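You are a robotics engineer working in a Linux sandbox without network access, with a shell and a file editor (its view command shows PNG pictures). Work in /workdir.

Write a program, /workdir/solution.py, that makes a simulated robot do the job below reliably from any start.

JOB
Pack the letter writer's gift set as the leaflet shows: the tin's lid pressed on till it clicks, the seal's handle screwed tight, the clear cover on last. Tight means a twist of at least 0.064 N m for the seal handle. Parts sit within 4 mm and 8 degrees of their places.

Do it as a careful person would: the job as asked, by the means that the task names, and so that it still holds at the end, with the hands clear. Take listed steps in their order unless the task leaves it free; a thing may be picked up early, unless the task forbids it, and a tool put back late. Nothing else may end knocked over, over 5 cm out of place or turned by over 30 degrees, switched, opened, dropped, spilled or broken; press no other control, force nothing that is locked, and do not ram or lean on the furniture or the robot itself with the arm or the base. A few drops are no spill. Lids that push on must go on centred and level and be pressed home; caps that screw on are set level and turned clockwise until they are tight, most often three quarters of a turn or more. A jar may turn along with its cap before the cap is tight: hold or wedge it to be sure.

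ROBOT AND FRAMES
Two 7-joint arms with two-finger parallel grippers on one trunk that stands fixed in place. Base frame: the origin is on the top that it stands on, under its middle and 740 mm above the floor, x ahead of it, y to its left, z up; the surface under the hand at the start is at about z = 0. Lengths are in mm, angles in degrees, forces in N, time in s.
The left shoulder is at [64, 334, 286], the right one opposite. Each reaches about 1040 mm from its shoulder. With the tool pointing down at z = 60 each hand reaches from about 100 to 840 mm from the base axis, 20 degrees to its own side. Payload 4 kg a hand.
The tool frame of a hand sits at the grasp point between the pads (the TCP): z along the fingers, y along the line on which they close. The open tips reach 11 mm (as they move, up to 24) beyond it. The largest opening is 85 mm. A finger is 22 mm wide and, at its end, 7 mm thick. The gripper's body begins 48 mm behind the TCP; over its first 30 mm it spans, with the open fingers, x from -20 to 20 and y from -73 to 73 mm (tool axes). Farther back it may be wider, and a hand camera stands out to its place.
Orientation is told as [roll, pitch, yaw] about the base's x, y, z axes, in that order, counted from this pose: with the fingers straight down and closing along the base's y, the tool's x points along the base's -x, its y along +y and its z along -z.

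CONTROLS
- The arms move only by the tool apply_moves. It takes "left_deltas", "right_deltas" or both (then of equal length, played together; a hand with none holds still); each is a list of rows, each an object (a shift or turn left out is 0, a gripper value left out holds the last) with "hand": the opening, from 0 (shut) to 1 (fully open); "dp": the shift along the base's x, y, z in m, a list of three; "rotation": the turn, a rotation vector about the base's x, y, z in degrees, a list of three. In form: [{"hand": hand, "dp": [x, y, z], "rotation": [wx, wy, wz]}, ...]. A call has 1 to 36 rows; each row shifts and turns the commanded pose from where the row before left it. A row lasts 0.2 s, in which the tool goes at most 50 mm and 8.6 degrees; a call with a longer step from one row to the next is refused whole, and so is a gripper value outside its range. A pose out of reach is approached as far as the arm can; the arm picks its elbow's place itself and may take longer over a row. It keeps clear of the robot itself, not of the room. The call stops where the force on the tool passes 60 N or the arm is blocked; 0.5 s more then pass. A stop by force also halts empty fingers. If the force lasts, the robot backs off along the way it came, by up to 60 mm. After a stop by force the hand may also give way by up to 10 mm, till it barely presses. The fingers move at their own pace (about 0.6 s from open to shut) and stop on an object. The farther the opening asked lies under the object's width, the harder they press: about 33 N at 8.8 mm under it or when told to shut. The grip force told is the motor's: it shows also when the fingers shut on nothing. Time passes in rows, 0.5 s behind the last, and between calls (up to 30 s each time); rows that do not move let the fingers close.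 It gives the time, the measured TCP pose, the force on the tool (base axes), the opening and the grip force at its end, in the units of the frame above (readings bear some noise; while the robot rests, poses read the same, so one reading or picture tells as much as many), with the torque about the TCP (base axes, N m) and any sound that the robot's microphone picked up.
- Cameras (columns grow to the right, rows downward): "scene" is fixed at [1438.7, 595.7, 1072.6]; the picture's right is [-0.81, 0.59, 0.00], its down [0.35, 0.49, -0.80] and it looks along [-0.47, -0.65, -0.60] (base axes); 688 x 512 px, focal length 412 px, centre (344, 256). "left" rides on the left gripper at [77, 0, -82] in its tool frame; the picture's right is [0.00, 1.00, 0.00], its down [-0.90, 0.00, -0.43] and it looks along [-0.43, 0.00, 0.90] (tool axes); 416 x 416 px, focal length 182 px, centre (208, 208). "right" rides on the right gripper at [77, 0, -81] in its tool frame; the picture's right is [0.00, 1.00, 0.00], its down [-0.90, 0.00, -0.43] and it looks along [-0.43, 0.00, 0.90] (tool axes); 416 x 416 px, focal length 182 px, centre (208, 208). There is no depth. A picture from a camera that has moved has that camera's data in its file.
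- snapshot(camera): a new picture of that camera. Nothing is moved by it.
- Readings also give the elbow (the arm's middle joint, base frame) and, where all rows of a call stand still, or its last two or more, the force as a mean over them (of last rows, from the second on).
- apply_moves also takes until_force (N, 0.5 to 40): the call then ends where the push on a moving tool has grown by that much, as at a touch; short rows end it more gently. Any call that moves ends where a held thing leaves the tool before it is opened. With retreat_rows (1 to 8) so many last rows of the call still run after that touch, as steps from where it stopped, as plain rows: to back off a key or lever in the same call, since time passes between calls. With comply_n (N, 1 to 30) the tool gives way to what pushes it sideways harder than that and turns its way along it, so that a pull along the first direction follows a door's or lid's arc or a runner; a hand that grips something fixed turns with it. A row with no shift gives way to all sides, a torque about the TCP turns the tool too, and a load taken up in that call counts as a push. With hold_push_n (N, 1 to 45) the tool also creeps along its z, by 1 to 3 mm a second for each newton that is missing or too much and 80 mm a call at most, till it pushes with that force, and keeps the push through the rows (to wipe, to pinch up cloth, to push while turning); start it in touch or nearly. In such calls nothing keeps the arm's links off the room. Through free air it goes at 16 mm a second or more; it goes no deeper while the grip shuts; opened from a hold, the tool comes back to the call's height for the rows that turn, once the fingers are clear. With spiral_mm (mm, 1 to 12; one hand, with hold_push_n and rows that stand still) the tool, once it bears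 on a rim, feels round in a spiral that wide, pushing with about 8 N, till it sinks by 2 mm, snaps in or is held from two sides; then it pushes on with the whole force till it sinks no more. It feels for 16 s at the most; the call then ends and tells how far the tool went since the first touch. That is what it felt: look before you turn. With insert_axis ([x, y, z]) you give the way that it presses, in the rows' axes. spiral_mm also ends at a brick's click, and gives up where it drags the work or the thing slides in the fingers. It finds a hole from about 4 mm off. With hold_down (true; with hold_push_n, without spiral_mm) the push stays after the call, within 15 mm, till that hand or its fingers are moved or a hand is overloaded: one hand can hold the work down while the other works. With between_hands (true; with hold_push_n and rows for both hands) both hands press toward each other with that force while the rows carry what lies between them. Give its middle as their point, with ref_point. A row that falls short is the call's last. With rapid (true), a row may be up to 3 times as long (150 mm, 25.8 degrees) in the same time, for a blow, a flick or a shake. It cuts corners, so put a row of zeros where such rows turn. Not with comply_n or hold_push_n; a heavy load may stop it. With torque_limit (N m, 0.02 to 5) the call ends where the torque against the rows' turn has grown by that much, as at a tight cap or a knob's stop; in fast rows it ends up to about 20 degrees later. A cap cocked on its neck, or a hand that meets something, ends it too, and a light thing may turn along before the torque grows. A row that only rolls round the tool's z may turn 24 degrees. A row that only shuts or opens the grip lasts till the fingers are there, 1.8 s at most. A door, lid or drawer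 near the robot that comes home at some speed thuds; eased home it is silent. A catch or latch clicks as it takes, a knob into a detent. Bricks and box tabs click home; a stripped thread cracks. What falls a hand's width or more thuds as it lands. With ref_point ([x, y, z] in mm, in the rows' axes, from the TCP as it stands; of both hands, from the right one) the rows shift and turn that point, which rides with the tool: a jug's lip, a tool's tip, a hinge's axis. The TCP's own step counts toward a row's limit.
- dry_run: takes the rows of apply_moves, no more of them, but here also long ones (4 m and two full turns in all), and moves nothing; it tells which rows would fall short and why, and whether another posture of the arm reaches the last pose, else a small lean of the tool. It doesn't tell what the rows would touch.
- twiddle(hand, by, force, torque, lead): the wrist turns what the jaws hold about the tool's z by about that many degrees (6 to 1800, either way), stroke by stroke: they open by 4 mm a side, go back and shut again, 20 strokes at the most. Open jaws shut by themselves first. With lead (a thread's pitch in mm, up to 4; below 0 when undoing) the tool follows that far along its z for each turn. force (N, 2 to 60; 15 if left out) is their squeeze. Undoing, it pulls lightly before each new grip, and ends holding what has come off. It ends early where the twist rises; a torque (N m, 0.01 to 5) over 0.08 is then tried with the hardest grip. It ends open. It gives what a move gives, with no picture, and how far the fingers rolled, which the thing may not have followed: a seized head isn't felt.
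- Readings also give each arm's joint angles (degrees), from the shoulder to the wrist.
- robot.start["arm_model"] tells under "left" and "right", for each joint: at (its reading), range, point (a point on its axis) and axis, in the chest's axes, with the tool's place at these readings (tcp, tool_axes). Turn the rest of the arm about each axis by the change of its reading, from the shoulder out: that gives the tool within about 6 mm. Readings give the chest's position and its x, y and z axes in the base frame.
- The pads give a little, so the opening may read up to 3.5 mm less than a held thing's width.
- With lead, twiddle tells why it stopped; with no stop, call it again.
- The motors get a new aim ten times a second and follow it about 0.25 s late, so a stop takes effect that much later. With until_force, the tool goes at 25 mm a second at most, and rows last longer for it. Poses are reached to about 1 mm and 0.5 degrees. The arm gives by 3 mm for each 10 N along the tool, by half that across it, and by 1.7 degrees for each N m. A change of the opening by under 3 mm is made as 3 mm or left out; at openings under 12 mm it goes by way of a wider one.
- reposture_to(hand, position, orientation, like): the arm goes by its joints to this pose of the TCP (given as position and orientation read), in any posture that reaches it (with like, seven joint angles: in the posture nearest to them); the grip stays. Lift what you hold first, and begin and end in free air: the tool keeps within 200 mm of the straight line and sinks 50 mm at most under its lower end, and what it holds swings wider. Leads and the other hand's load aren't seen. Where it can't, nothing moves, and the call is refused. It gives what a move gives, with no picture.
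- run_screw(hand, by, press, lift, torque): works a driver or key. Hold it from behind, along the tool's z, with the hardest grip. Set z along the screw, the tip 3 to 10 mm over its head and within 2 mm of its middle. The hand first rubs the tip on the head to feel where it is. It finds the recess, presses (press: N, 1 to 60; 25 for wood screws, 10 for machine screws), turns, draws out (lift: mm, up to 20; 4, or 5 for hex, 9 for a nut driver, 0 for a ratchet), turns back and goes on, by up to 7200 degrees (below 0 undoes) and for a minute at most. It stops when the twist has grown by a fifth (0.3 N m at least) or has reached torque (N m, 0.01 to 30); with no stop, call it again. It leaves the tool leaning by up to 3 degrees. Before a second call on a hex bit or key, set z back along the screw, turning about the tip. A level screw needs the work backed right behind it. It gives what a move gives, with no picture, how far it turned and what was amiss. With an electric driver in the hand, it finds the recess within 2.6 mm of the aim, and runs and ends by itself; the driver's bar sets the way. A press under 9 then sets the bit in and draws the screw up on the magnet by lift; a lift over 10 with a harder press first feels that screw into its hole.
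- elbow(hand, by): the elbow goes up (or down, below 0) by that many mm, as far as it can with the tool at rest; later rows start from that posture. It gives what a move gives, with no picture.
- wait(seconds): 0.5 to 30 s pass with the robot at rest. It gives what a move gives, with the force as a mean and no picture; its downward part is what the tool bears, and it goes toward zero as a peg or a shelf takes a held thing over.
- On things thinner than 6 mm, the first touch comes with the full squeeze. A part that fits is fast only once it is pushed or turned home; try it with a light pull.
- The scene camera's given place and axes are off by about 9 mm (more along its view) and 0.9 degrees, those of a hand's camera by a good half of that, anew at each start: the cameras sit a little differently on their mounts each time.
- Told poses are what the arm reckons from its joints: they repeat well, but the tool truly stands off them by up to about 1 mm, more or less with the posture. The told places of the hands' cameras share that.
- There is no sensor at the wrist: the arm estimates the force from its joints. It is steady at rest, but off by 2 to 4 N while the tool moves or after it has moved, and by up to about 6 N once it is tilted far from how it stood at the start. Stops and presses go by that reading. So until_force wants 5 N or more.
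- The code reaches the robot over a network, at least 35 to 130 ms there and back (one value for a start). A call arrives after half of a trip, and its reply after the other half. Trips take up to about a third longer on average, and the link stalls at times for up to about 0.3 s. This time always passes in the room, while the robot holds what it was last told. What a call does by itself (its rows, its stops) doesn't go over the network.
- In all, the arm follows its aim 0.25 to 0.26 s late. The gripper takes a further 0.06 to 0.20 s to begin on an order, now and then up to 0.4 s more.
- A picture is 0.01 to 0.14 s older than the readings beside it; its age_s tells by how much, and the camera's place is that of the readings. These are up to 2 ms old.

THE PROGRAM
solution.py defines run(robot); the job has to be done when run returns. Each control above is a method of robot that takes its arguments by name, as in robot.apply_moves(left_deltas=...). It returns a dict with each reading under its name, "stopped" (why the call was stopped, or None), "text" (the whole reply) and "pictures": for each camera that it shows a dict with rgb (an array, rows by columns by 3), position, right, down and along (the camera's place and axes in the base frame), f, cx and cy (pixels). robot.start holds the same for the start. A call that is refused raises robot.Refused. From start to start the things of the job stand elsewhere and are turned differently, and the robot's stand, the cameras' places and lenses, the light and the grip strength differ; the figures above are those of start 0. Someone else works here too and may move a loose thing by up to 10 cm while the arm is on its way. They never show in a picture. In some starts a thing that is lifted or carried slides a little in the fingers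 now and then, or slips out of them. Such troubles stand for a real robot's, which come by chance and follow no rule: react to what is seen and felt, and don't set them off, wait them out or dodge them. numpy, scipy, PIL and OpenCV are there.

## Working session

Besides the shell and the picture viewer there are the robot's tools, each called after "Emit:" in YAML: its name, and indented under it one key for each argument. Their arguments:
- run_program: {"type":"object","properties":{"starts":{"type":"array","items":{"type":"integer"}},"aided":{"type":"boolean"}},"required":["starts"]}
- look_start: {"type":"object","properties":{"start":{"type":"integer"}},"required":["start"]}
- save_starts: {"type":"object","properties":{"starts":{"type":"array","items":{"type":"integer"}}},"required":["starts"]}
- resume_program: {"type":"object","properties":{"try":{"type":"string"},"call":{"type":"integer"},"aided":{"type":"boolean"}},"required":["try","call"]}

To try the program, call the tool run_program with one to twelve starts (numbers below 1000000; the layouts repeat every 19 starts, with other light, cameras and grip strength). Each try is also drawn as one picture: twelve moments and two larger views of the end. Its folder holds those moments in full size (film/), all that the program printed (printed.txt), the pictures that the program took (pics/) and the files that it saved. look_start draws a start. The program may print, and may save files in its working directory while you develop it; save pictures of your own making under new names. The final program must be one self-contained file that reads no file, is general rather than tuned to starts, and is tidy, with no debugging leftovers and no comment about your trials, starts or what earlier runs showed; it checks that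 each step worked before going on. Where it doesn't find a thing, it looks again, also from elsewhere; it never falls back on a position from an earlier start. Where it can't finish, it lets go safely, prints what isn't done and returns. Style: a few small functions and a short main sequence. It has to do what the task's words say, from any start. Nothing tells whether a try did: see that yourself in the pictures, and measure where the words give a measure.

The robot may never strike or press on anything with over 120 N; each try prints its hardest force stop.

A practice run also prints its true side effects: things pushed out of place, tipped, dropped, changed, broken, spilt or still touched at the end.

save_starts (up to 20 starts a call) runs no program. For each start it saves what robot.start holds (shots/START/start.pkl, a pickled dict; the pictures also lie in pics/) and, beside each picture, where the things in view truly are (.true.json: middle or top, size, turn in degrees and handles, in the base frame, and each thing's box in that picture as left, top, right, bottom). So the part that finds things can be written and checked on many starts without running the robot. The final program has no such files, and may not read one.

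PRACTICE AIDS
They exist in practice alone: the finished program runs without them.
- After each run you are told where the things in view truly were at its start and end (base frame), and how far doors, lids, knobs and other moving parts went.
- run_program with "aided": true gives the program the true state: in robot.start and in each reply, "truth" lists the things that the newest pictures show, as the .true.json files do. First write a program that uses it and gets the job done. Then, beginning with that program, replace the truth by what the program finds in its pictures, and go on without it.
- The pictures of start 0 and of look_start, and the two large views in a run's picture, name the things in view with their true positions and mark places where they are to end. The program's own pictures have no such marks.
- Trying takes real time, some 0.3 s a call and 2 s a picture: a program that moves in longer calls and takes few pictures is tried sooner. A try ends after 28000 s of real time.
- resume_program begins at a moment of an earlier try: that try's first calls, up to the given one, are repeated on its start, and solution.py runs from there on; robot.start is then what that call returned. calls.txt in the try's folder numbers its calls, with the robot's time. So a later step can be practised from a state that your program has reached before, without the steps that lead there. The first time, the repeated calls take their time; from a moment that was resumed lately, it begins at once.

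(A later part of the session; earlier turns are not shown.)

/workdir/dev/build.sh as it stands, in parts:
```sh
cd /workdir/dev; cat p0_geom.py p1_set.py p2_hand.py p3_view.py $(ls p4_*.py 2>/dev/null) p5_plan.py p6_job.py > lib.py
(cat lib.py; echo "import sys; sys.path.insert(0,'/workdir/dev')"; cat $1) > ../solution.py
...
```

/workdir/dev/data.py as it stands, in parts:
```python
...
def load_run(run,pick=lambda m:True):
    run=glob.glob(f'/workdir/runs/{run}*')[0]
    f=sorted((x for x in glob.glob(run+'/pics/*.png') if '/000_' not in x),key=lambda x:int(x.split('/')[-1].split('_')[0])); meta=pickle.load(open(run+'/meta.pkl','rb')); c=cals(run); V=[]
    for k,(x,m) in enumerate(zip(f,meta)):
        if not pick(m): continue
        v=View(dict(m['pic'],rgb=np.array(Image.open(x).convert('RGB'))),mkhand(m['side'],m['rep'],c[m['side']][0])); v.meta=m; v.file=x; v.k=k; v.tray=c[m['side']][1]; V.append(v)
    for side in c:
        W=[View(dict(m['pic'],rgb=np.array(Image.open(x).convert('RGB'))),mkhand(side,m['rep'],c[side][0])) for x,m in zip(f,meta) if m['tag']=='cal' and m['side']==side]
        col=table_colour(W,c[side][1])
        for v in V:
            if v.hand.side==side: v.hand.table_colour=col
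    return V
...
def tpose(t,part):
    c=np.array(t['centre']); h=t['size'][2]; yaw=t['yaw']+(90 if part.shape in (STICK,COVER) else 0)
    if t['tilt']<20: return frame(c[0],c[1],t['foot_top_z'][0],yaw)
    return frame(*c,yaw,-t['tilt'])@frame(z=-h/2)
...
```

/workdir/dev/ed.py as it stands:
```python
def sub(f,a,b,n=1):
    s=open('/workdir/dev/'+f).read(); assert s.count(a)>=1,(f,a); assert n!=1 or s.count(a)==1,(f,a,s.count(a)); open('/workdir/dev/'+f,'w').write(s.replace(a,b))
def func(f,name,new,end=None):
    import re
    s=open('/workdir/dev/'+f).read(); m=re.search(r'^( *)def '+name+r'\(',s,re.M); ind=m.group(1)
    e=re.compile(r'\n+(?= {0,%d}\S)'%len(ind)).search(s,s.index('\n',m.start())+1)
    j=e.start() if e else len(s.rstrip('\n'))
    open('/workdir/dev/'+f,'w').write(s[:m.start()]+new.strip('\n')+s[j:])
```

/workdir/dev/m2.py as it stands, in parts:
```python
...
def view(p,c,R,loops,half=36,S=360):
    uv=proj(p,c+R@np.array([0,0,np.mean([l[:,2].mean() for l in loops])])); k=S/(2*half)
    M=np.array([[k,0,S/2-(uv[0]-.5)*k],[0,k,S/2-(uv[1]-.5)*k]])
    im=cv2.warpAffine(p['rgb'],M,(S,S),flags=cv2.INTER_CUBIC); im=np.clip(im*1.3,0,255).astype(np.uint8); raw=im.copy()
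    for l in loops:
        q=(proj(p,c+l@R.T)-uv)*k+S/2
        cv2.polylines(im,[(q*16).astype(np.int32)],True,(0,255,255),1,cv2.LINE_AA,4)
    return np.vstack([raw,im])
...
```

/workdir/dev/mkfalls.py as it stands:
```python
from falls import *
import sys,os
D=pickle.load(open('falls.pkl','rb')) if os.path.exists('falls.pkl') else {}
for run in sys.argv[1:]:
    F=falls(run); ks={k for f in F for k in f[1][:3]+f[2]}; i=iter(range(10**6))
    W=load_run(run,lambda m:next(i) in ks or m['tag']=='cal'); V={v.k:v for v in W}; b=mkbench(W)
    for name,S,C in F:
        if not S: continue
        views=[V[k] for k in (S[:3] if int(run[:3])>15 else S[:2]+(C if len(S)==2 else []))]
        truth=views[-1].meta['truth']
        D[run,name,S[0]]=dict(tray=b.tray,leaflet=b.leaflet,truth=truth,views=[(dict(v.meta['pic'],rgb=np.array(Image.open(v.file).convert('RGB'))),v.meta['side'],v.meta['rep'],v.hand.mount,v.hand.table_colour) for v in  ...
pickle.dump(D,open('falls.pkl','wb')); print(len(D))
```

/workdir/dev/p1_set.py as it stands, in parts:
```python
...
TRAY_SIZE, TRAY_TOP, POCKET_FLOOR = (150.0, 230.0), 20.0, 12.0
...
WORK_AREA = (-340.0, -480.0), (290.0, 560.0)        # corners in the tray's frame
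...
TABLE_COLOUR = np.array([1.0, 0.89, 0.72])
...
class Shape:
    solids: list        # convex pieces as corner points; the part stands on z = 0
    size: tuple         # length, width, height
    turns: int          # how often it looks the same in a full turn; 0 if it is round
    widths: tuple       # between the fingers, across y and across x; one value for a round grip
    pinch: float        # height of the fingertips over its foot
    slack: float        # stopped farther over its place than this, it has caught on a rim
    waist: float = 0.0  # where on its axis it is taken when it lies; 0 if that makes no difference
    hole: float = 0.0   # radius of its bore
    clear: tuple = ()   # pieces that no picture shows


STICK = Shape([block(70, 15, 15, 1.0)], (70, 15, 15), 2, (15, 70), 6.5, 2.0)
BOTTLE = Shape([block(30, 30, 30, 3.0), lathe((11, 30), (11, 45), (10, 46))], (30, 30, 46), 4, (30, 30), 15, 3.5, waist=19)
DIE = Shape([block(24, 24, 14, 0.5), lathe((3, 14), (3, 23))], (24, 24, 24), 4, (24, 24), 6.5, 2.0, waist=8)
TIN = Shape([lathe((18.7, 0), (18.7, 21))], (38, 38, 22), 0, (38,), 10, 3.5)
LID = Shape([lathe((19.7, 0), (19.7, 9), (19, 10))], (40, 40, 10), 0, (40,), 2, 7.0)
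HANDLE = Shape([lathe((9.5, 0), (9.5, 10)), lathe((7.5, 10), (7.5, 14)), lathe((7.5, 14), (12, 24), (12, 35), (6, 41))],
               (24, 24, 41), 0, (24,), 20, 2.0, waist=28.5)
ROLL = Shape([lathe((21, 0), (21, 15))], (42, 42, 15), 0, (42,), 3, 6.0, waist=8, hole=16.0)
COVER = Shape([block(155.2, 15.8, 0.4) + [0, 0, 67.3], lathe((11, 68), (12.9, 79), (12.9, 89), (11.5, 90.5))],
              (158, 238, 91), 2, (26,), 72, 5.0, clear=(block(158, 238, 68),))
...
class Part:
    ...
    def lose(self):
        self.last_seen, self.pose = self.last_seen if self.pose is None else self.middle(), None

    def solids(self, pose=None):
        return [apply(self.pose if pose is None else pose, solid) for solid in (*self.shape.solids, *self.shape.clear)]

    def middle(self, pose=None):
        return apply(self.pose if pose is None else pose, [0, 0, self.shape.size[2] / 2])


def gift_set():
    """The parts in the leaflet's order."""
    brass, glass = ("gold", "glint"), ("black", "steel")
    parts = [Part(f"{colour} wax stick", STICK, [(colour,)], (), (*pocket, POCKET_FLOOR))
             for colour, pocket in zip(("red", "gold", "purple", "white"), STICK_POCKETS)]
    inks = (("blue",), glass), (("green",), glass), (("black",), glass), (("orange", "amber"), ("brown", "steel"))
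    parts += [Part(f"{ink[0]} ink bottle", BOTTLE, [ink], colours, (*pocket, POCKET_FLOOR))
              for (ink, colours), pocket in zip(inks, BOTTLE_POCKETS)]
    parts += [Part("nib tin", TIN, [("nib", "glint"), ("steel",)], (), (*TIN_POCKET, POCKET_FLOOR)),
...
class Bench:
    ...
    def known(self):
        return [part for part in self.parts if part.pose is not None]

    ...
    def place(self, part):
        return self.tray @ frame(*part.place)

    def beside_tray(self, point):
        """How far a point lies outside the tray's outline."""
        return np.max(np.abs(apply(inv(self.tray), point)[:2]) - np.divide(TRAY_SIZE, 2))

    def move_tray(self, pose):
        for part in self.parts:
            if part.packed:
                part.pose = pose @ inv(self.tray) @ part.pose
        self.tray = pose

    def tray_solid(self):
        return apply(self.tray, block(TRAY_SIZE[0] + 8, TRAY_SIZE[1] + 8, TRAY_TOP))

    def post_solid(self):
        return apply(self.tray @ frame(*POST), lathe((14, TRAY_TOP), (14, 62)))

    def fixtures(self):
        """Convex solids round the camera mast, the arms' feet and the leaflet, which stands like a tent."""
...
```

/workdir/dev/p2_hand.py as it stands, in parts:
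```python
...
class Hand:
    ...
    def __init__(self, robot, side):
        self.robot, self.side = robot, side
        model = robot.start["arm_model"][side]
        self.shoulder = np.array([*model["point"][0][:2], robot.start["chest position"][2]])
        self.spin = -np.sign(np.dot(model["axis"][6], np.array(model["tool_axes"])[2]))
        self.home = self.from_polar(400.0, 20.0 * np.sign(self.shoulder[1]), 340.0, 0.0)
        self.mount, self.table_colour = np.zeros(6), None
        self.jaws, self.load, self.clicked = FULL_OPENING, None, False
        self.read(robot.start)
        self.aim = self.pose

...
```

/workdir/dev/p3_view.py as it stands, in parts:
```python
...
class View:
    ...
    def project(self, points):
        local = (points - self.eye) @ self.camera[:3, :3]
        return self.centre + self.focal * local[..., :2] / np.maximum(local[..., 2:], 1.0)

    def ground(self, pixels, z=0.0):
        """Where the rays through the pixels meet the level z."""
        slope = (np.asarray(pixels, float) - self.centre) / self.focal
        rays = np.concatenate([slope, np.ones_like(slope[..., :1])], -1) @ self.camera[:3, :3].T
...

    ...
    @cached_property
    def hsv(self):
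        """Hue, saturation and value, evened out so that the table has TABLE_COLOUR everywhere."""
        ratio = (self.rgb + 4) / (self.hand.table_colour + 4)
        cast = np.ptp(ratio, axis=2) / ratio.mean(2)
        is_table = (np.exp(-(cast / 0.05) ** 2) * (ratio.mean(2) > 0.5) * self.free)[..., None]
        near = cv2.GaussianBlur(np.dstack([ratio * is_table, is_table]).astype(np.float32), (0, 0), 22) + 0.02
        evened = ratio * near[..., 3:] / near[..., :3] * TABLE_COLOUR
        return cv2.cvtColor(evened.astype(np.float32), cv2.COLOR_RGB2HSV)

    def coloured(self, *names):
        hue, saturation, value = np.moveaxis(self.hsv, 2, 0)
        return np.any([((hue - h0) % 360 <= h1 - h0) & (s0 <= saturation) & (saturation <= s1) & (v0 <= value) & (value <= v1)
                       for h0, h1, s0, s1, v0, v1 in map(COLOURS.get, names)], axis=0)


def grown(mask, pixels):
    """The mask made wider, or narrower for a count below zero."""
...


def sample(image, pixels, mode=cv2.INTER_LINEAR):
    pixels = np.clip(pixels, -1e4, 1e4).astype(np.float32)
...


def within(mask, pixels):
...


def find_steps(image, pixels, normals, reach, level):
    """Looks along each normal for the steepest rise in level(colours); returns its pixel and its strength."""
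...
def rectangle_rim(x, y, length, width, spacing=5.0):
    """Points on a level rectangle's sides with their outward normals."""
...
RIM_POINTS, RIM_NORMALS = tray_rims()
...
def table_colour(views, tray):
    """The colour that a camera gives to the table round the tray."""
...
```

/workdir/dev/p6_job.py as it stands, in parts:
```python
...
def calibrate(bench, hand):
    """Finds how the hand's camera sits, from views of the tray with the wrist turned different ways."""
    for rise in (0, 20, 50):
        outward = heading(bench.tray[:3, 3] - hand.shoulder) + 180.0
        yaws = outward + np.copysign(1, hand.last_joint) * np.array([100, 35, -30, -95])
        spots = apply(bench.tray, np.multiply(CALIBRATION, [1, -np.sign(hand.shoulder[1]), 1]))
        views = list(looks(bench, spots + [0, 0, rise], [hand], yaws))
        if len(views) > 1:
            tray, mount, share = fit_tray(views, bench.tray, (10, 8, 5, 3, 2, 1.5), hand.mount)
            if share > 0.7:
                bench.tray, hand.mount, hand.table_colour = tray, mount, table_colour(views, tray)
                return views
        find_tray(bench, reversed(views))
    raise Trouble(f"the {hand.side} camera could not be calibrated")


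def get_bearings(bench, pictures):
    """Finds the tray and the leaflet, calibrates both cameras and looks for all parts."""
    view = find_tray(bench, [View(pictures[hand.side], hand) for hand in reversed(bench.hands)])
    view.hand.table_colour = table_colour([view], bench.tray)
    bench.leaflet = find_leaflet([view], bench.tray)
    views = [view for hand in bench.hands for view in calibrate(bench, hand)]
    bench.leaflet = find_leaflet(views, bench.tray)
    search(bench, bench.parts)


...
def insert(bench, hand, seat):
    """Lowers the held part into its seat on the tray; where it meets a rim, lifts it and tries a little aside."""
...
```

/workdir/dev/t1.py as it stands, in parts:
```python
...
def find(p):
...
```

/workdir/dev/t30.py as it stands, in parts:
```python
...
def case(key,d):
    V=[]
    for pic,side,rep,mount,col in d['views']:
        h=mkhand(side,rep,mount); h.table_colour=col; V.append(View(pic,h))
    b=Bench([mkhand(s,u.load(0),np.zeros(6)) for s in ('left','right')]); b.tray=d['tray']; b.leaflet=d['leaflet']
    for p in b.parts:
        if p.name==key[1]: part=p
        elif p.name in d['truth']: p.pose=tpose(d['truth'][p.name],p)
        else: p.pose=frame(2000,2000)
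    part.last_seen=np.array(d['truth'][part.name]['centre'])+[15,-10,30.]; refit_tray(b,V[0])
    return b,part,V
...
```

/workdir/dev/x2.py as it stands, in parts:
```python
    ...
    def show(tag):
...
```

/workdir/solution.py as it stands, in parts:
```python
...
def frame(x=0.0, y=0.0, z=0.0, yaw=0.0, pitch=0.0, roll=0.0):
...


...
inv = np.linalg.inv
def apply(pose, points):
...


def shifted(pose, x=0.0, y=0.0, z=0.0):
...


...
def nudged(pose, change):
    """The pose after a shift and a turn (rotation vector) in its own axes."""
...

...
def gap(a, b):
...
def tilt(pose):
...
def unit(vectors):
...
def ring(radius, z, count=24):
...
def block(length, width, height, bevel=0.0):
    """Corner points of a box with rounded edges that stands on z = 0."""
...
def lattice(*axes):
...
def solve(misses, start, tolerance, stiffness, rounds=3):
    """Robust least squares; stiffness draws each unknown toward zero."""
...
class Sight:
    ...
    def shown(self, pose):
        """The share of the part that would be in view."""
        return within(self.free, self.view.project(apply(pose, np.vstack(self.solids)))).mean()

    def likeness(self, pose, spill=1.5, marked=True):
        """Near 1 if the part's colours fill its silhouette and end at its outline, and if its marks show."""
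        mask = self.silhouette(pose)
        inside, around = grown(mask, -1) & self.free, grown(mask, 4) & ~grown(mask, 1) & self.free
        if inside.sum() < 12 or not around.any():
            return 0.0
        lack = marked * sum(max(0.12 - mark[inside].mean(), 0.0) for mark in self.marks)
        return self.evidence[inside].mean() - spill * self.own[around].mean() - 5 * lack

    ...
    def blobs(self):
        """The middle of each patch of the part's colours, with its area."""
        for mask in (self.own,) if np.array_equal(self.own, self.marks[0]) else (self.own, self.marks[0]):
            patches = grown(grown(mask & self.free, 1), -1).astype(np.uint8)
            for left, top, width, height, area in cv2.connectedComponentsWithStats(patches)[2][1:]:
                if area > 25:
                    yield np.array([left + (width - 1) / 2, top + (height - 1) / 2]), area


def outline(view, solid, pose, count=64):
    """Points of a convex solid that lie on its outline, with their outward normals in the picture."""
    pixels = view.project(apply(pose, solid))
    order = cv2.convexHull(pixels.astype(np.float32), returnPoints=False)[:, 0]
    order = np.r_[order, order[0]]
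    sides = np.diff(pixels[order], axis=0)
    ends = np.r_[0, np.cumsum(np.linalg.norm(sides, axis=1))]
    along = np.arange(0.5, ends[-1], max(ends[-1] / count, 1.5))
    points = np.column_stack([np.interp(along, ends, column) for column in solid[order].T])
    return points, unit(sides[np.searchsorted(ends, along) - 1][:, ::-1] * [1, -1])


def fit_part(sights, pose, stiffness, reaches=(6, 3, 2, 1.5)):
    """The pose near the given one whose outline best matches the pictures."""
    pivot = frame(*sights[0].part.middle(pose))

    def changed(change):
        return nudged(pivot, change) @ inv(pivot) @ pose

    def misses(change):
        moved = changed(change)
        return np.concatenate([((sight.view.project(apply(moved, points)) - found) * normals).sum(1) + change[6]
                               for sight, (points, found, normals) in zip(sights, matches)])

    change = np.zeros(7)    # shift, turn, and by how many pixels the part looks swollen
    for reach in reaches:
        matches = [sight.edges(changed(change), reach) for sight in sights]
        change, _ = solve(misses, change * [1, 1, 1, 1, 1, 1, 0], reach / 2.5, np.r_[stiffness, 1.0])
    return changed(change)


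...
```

View /workdir/pics/a.png

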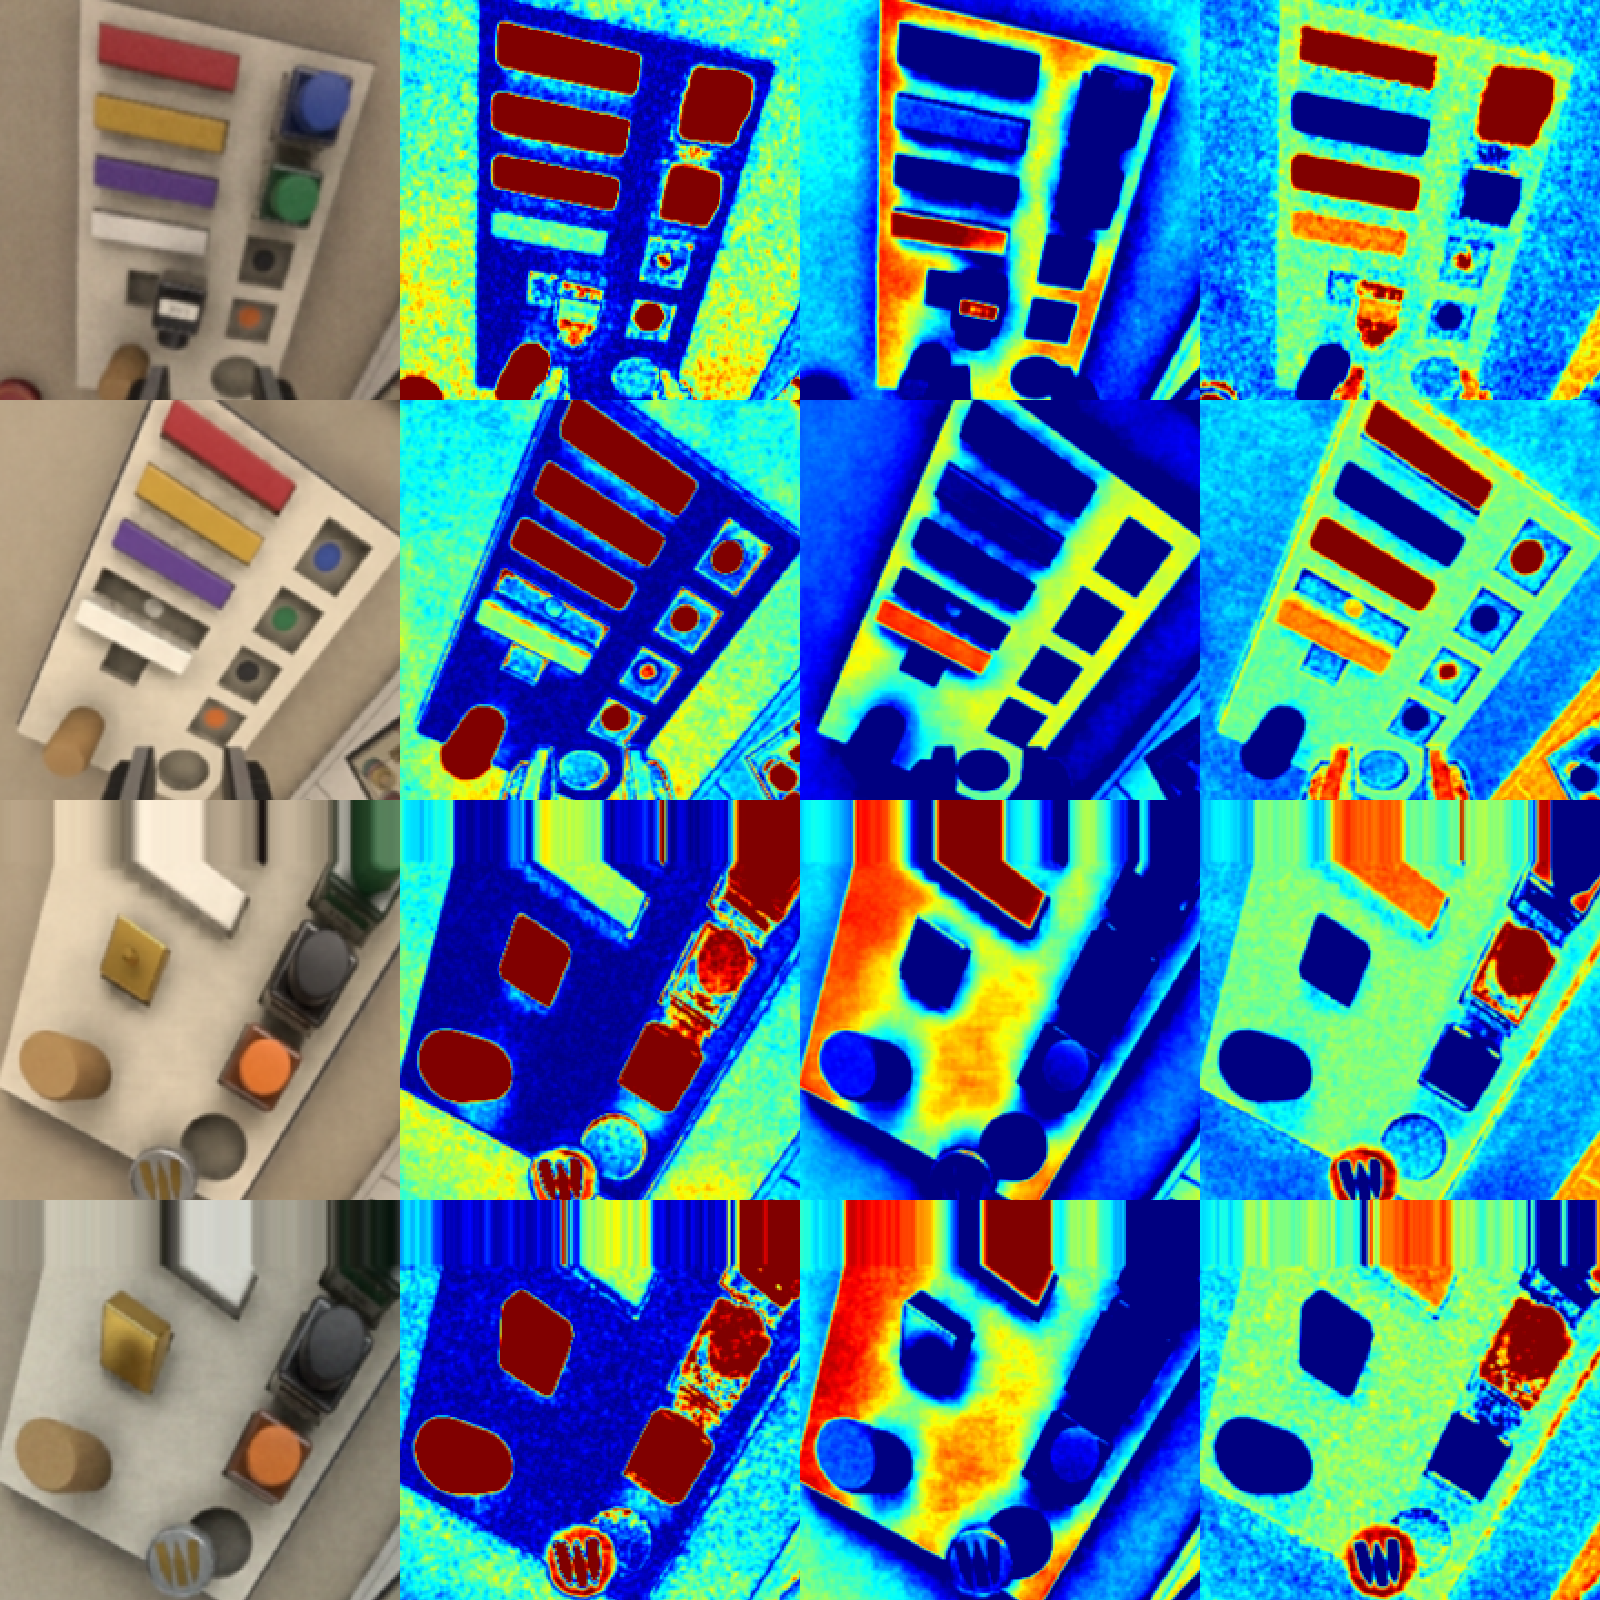

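```bash
cd /workdir/dev; cat > /tmp/e.py <<'EOF'
import sys; sys.path.insert(0,'/workdir/dev')
from ed import *
# shapes
sub('p1_set.py','''    hole: float = 0.0 ''','''    rests: tuple = (0,)     # tilts at which it lies still, the usual one first
    hole: float = 0.0 ''')
sub('p1_set.py','3.5, waist=19)','3.5,\n               waist=19, rests=(0, 90))')
sub('p1_set.py','2.0, waist=8)','2.0,\n            waist=8, rests=(0, 90, 141))')
sub('p1_set.py','2.0, waist=28.5)','2.0, waist=28.5, rests=(84, 0))')
sub('p1_set.py','6.0, waist=8, hole','6.0, waist=8, rests=(0, 90), hole')
sub('p1_set.py','''    def solids(self, pose=None):''','''    def all_colours(self):
        return [*self.colours, *itertools.chain(*self.marks)]

    def solids(self, pose=None):''')
sub('p1_set.py','''        return apply(self.pose if pose is None else pose, [0, 0, self.shape.size[2] / 2])
''','''        return apply(self.pose if pose is None else pose, [0, 0, self.shape.size[2] / 2])

    def on_table(self, pose):
        """The pose, raised or lowered so that the part touches the table."""
        return shifted(pose, z=-np.vstack(self.solids(pose))[:, 2].min())

    def is_settled(self):
        """Whether it rests on the table alone, as it would stay by itself."""
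        return min(abs(tilt(self.pose) - rest) for rest in self.shape.rests) < 1 and np.allclose(
            self.pose, self.on_table(self.pose), atol=0.3)
''')
sub('p2_hand.py','self.mount, self.table_colour = np.zeros(6), None','self.mount, self.table_colour, self.tray_colour = np.zeros(6), None, None')
func('p3_view.py','hsv','''
    def hsv(self):
        """Hue, saturation and value, evened out so that the table has TABLE_COLOUR everywhere."""
        ratio, cast = self.compare(self.hand.table_colour)
        is_table = (np.exp(-(cast / 0.05) ** 2) * self.free)[..., None]
        near = cv2.GaussianBlur(np.dstack([ratio * is_table, is_table]).astype(np.float32), (0, 0), 22) + 0.02
        evened = ratio * near[..., 3:] / near[..., :3] * TABLE_COLOUR
        return cv2.cvtColor(evened.astype(np.float32), cv2.COLOR_RGB2HSV)

    def compare(self, colour):
        """Each pixel's ratio to a colour, and how far it is from being that colour in some light or shade."""
        ratio = (self.rgb + 4) / (colour + 4)
        return ratio, np.where(ratio.mean(2) > 0.5, np.ptp(ratio, axis=2) / ratio.mean(2), 1.0)
''')
func('p3_view.py','table_colour','''
def learn_colours(views, tray):
    """Notes the colours that a hand's camera gives to the tray's top and to the table round it."""
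    def colour_at(points):
        pixels = [view.project(apply(tray, points)) for view in views]
        colours = np.vstack([sample(view.rgb, spots)[within(view.free, spots)] for view, spots in zip(views, pixels)])
        brightness = colours.mean(1, keepdims=True)
        return np.median(colours / brightness, axis=0) * np.median(brightness)

    hand, rim = views[0].hand, rectangle_rim(0, 0, TRAY_SIZE[0] + 70, TRAY_SIZE[1] + 70)
    hand.table_colour, hand.tray_colour = colour_at(rim[:, :3] * [1, 1, 0]), colour_at(RIM_POINTS + 4 * RIM_NORMALS)
''')
sub('p6_job.py','''                bench.tray, hand.mount, hand.table_colour = tray, mount, table_colour(views, tray)
''','''                bench.tray, hand.mount = tray, mount
                learn_colours(views, tray)
''')
sub('p6_job.py','view.hand.table_colour = table_colour([view], bench.tray)','learn_colours([view], bench.tray)')
EOF
python3 /tmp/e.py; cp p4_parts.py old/p4_v16.py; cat > p4_parts.py <<'EOF'


# ---------------------------------------------------------------- the parts in pictures

LIKE_ENOUGH = 0.55

# How stiffly a fit holds the shifts along and the turns about the base's axes.
RESTING = np.array([0.02, 0.02, 1e3, 1e3, 1e3, 0.02])
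FALLEN = np.array([0.05, 0.05, 0.05, 0.04, 0.04, 0.02])
PLUMB = np.array([1e3, 1e3, 0.05, 1e3, 1e3, 0.3])


def hidden(bench, view, part):
    """The pixels that other things cover; a packed part covers only those that show its colours."""
    others = [other for other in bench.known() if other is not part]
    mask = view.mask([*bench.fixtures(), bench.post_solid(),
                      *[solid for other in others if not other.packed for solid in other.solids()]], 2)
    for other in others:
        if other.packed:
            mask |= view.mask(other.solids(), 2) & grown(view.coloured(*other.all_colours()), 1)
    return mask


class Sight:
    """What one view can tell about one part."""

    def __init__(self, bench, view, part):
        self.view, self.part = view, part
        self.tray_top = view.mask([apply(bench.tray, block(*TRAY_SIZE, 0) + [0, 0, TRAY_TOP])])
        tray_sides = view.mask([bench.tray_solid()], 2) & ~grown(self.tray_top, -1)
        bare_tray = self.tray_top & (view.compare(view.hand.tray_colour)[1] < 0.04)
        self.free = view.free & ~tray_sides & ~hidden(bench, view, part)
        self.marks = [view.coloured(*group) & ~bare_tray for group in part.marks]
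        self.own = view.coloured(*part.all_colours()) & ~bare_tray
        self.evidence = np.select([self.own, bare_tray | view.coloured("table")], [1.0, 0.0], 0.45).astype(np.float32)

    def silhouette(self, pose):
        """The pixels that the part covers, without what lies under the tray's top."""
        shape = self.part.shape
        solids = [apply(pose, solid) for solid in shape.solids]
        mask = self.view.mask(solids)
        if (mask & self.tray_top).any():
            mask &= ~self.tray_top | self.view.mask(np.maximum(solid, [-np.inf, -np.inf, TRAY_TOP])
                                                    for solid in solids if solid[:, 2].max() > TRAY_TOP)
        if shape.hole:
            facing = shape.size[2] * (apply(inv(pose), self.view.eye)[2] > 0)
            mask &= ~self.view.mask([apply(pose, ring(shape.hole, facing))])
        return mask

    def shown(self, pose):
        """The share of the part that would be in view."""
        return within(self.free, self.view.project(apply(pose, np.vstack(self.part.shape.solids)))).mean()

    def likeness(self, pose, spill=1.5, marked=True):
        """Near 1 if the part's colours fill its silhouette and end at its outline, and if its marks show."""
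        mask = self.silhouette(pose)
        inside, around = grown(mask, -1) & self.free, grown(mask, 4) & ~grown(mask, 1) & self.free
        if inside.sum() < 12 or not around.any():
            return 0.0
        lack = marked * sum(max(0.12 - mark[inside].mean(), 0.0) for mark in self.marks)
        return self.evidence[inside].mean() - spill * self.own[around].mean() - 5 * lack

    def steps(self, pose, reach):
        """Points of the part's outline that are in view, the steps that the picture shows near them, and their strengths."""
        points, normals = map(np.vstack, zip(*[outline(self.view, solid, pose) for solid in self.part.shape.solids]))
        pixels = self.view.project(apply(pose, points))
        if reach > 2:
            found, strength = find_steps(cv2.blur(self.evidence, (3, 3)), pixels, -normals, reach, lambda own: 50 * own)
        else:
            found, strength = find_steps(self.view.rgb, pixels, -normals, reach, contrast)
        sunk = within(self.tray_top, pixels) & (apply(pose, points)[:, 2] < TRAY_TOP - 1)
        seen = within(self.free, pixels) & ~sunk & ~within(self.silhouette(pose), pixels + 2 * normals)
        return points[seen], found[seen], normals[seen], strength[seen]

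    def edges(self, pose, reach):
        *pairs, strength = self.steps(pose, reach)
        return [column[strength > 5] for column in pairs]

    def agreement(self, pose):
        """The share of the part's outline that lies on steps in the picture."""
        points, found, _, strength = self.steps(pose, 2)
        miss = np.linalg.norm(self.view.project(apply(pose, points)) - found, axis=1)
        return np.sum((strength > 5) / (1 + miss ** 4)) / max(len(miss), 10)

    def blobs(self):
        """The middle of each patch of the part's colours, with its area."""
        for mask in (self.own,) if np.array_equal(self.own, self.marks[0]) else (self.own, self.marks[0]):
            patches = grown(grown(mask & self.free, 1), -1).astype(np.uint8)
            for left, top, width, height, area in cv2.connectedComponentsWithStats(patches)[2][1:]:
                if area > 25:
                    yield np.array([left + (width - 1) / 2, top + (height - 1) / 2]), area


def outline(view, solid, pose, count=64):
    """Points of a convex solid that lie on its outline, with their outward normals in the picture."""
    pixels = view.project(apply(pose, solid))
    order = cv2.convexHull(pixels.astype(np.float32), returnPoints=False)[:, 0]
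    order = np.r_[order, order[0]]
    sides = np.diff(pixels[order], axis=0)
    ends = np.r_[0, np.cumsum(np.linalg.norm(sides, axis=1))]
    along = np.arange(0.5, ends[-1], max(ends[-1] / count, 1.5))
    points = np.column_stack([np.interp(along, ends, column) for column in solid[order].T])
    return points, unit(sides[np.searchsorted(ends, along) - 1][:, ::-1] * [1, -1])


def fit_part(sights, pose, stiffness, reaches=(6, 3, 2, 1.5)):
    """The pose near the given one whose outline best matches the pictures."""
    pivot = frame(*apply(pose, sights[0].part.shape.bulk))

    def changed(change):
        return nudged(pivot, change) @ inv(pivot) @ pose

    def misses(change):
        moved = changed(change)
        return np.concatenate([((sight.view.project(apply(moved, points)) - found) * normals).sum(1) + change[6]
                               for sight, (points, found, normals) in zip(sights, matches)])

    change = np.zeros(7)    # shift, turn, and by how many pixels the part looks swollen
    for reach in reaches:
        matches = [sight.edges(changed(change), reach) for sight in sights]
        change, _ = solve(misses, change * [1, 1, 1, 1, 1, 1, 0], reach / 2.5, np.r_[stiffness, 1.0])
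    return changed(change)


def judge(sights, pose, stiffness, reaches=(6, 3, 2, 1.5)):
    """Fits a pose to the sights that show it; gives (likeness, pose)."""
    sights = [sight for sight in sights if sight.shown(pose) > 0.6]
    if not sights:
        return 0.0, pose
    pose = fit_part(sights, pose, stiffness, reaches)
    return np.mean([sight.likeness(pose) * (sight.shown(pose) > 0.5) for sight in sights]), pose


def likely_rests(part):
    """The tilts to try for a part: the one that it has, the usual one, or all if it has gone astray."""
    if part.pose is not None:
        return [min(part.shape.rests, key=lambda rest: abs(rest - tilt(part.pose)))]
    return part.shape.rests[:1] if part.last_seen is None else part.shape.rests


def resting_poses(part, view, pixel, rest):
    """Poses that put the part on the table at a tilt, where a pixel shows it."""
    turns = part.shape.turns
    for yaw in range(0, 360, 15) if rest else range(0, 360 // turns if turns else 1, 10):
        attitude = part.on_table(frame(yaw=yaw, pitch=rest))
        bulk = apply(attitude, part.shape.bulk)
        yield shifted(attitude, *(view.ground(pixel, bulk[2]) - bulk))


def resting_finds(bench, sights):
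    """Poses on the table that explain patches of the part's colours, as (likeness, pose)."""
    part = sights[0].part
    finds = [] if part.pose is None else [judge(sights, part.pose, RESTING)]
    for sight, rest in itertools.product(sights, likely_rests(part)):
        for pixel, area in sight.blobs():
            spot = sight.view.ground(pixel, TRAY_TOP)
            if not bench.in_work_area(spot) or bench.beside_tray(spot) < 0:
                continue
            poses = list(resting_poses(part, sight.view, pixel, rest))
            if not 0.12 < area / max(sight.silhouette(poses[0]).sum(), 1) < 4:
                continue
            if len(sights) > 1 and any(likeness > 0.8 and gap(poses[0], pose) < 8 and abs(tilt(pose) - rest) < 1
                                       for likeness, pose in finds):
                continue
            finds += [judge(sights, pose, RESTING) for pose in sorted(poses, key=sight.likeness)[-2:]
                      if sight.likeness(pose) > 0.2]
    return finds


def find_parts(bench, parts, views):
    """Gives each of the parts the best pose on the table that no better match takes; the cover first, as it hides others."""
    for group in ([part for part in parts if part.shape is COVER], [part for part in parts if part.shape is not COVER]):
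        finds = [(likeness, part, pose) for part in group
                 for likeness, pose in resting_finds(bench, [Sight(bench, view, part) for view in views])]
        for part in group:
            part.lose()
        for likeness, part, pose in sorted(finds, key=lambda find: -find[0]):
            taken = any(other.pose is not None and np.linalg.norm(other.middle() - part.middle(pose)) < 20
                        for other in group)
            if likeness > LIKE_ENOUGH and part.pose is None and not taken:
                part.pose = pose


def hot_spots(sights, count=3):
    """The points round where the part last was at which all views most show a patch of its colours."""
    part, span = sights[0].part, np.arange(-160, 161, 4)
    points = lattice(span + part.last_seen[0], span + part.last_seen[1], np.arange(6, 60, 3) + part.shape.bulk[2])
    votes = 0.0
    for sight in sights:
        patches = (sight.own & sight.free) * np.float32(0.5) + (sight.marks[0] & sight.free) * np.float32(0.5)
        peaks = cv2.GaussianBlur(patches, (0, 0), 11) - cv2.GaussianBlur(patches, (0, 0), 30)
        votes += sample(peaks, sight.view.project(points).reshape(len(span), -1, 2)).ravel()
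    for _ in range(count):
        spot = points[votes.argmax()]
        votes[np.linalg.norm((points - spot)[:, :2], axis=1) < 30] = -1.0
        yield spot


def tumbled_poses(shape, spot):
    """Poses, tipped any way that the part may have come to lie, with its bulk at a spot."""
    for tipped, way in itertools.product(range(0, max(shape.rests) + 31, 30), range(0, 360, 30)):
        for yaw in range(0, 360 // shape.turns, 30) if shape.turns else [0]:
            if tipped or not way:
                attitude = frame(yaw=way, pitch=tipped) @ frame(yaw=yaw - way)
                yield shifted(attitude, *(spot - apply(attitude, shape.bulk)))


def find_fallen(bench, part, views):
    """Finds a part that may lie any way up, on the tray or leaning on something, in views from several sides."""
    def mean_likeness(pose):
        return np.mean([sight.likeness(pose) for sight in sights])

    def merit(find):
        likeness, pose = find
        return (likeness + np.mean([sight.agreement(pose) for sight in sights if sight.shown(pose) > 0.5])
                + 0.1 * replace(part, pose=pose).is_settled())

    sights = [Sight(bench, view, part) for view in views]
    finds = resting_finds(bench, sights)
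    for spot in filter(bench.in_work_area, hot_spots(sights)):
        poses = sorted(tumbled_poses(part.shape, spot), key=mean_likeness)[-8:]
        finds += [judge(sights, pose, FALLEN, (9, 6, 3, 3, 2, 1.5)) for pose in poses if mean_likeness(pose) > 0.1]
    finds = [find for find in finds if find[0] > LIKE_ENOUGH]
    part.pose = max(finds, key=merit)[1] if finds else None
EOF
cat > /tmp/e.py <<'EOF'
import sys; sys.path.insert(0,'/workdir/dev')
from ed import *
sub('p1_set.py','''    clear: tuple = ()   # pieces that no picture shows
''','''    clear: tuple = ()   # pieces that no picture shows

    @cached_property
    def bulk(self):
        """The middle of what pictures show of it."""
        return np.vstack(self.solids).mean(0)
''')
sub('p1_set.py','''    def move_tray(self''','''    def in_work_area(self, point):
        local = apply(inv(self.tray), point)[:2]
        return np.array_equal(local, np.clip(local, *WORK_AREA))

    def move_tray(self''')
sub('data.py','''        col=table_colour(W,c[side][1])
        for v in V:
            if v.hand.side==side: v.hand.table_colour=col''','''        learn_colours(W,c[side][1])
        for v in V:
            if v.hand.side==side: v.hand.table_colour,v.hand.tray_colour=W[0].hand.table_colour,W[0].hand.tray_colour''')
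sub('mkfalls.py','v.hand.mount,v.hand.table_colour)','v.hand.mount,(v.hand.table_colour,v.hand.tray_colour))')
sub('t30.py','h.table_colour=col;','h.table_colour,h.tray_colour=col;')
sub('t30.py',"p.pose=tpose(d['truth'][p.name],p)\n","p.pose=tpose(d['truth'][p.name],p); p.packed=bool(gap(p.pose,b.place(p))<4)\n")
EOF
python3 /tmp/e.py; sh build.sh /dev/null; cp old/v16.py ../solution.py; rm falls.pkl; python3 mkfalls.py 015_start12 015_start13 015_start16 015_start18 013_start14 013_start4 013_start8 013_start2 014_start1 014_start6 014_start10; python3 t30.py
```

```text
37
015_start12 19 gold wax stick 3 err [1.5 0.9 0.6] tilt 88 true 0 [ 39. -48.  28.]Traceback (most recent call last):
  File "/workdir/dev/t30.py", line 27, in <module>
    if pose is not None: m=crop(Sight(v,p).silhouette(pose))>.5; im[m&~grown(m,-1)]=(255,0,255)
                                ~~~~~^^^^^
TypeError: Sight.__init__() missing 1 required positional argument: 'part'
```

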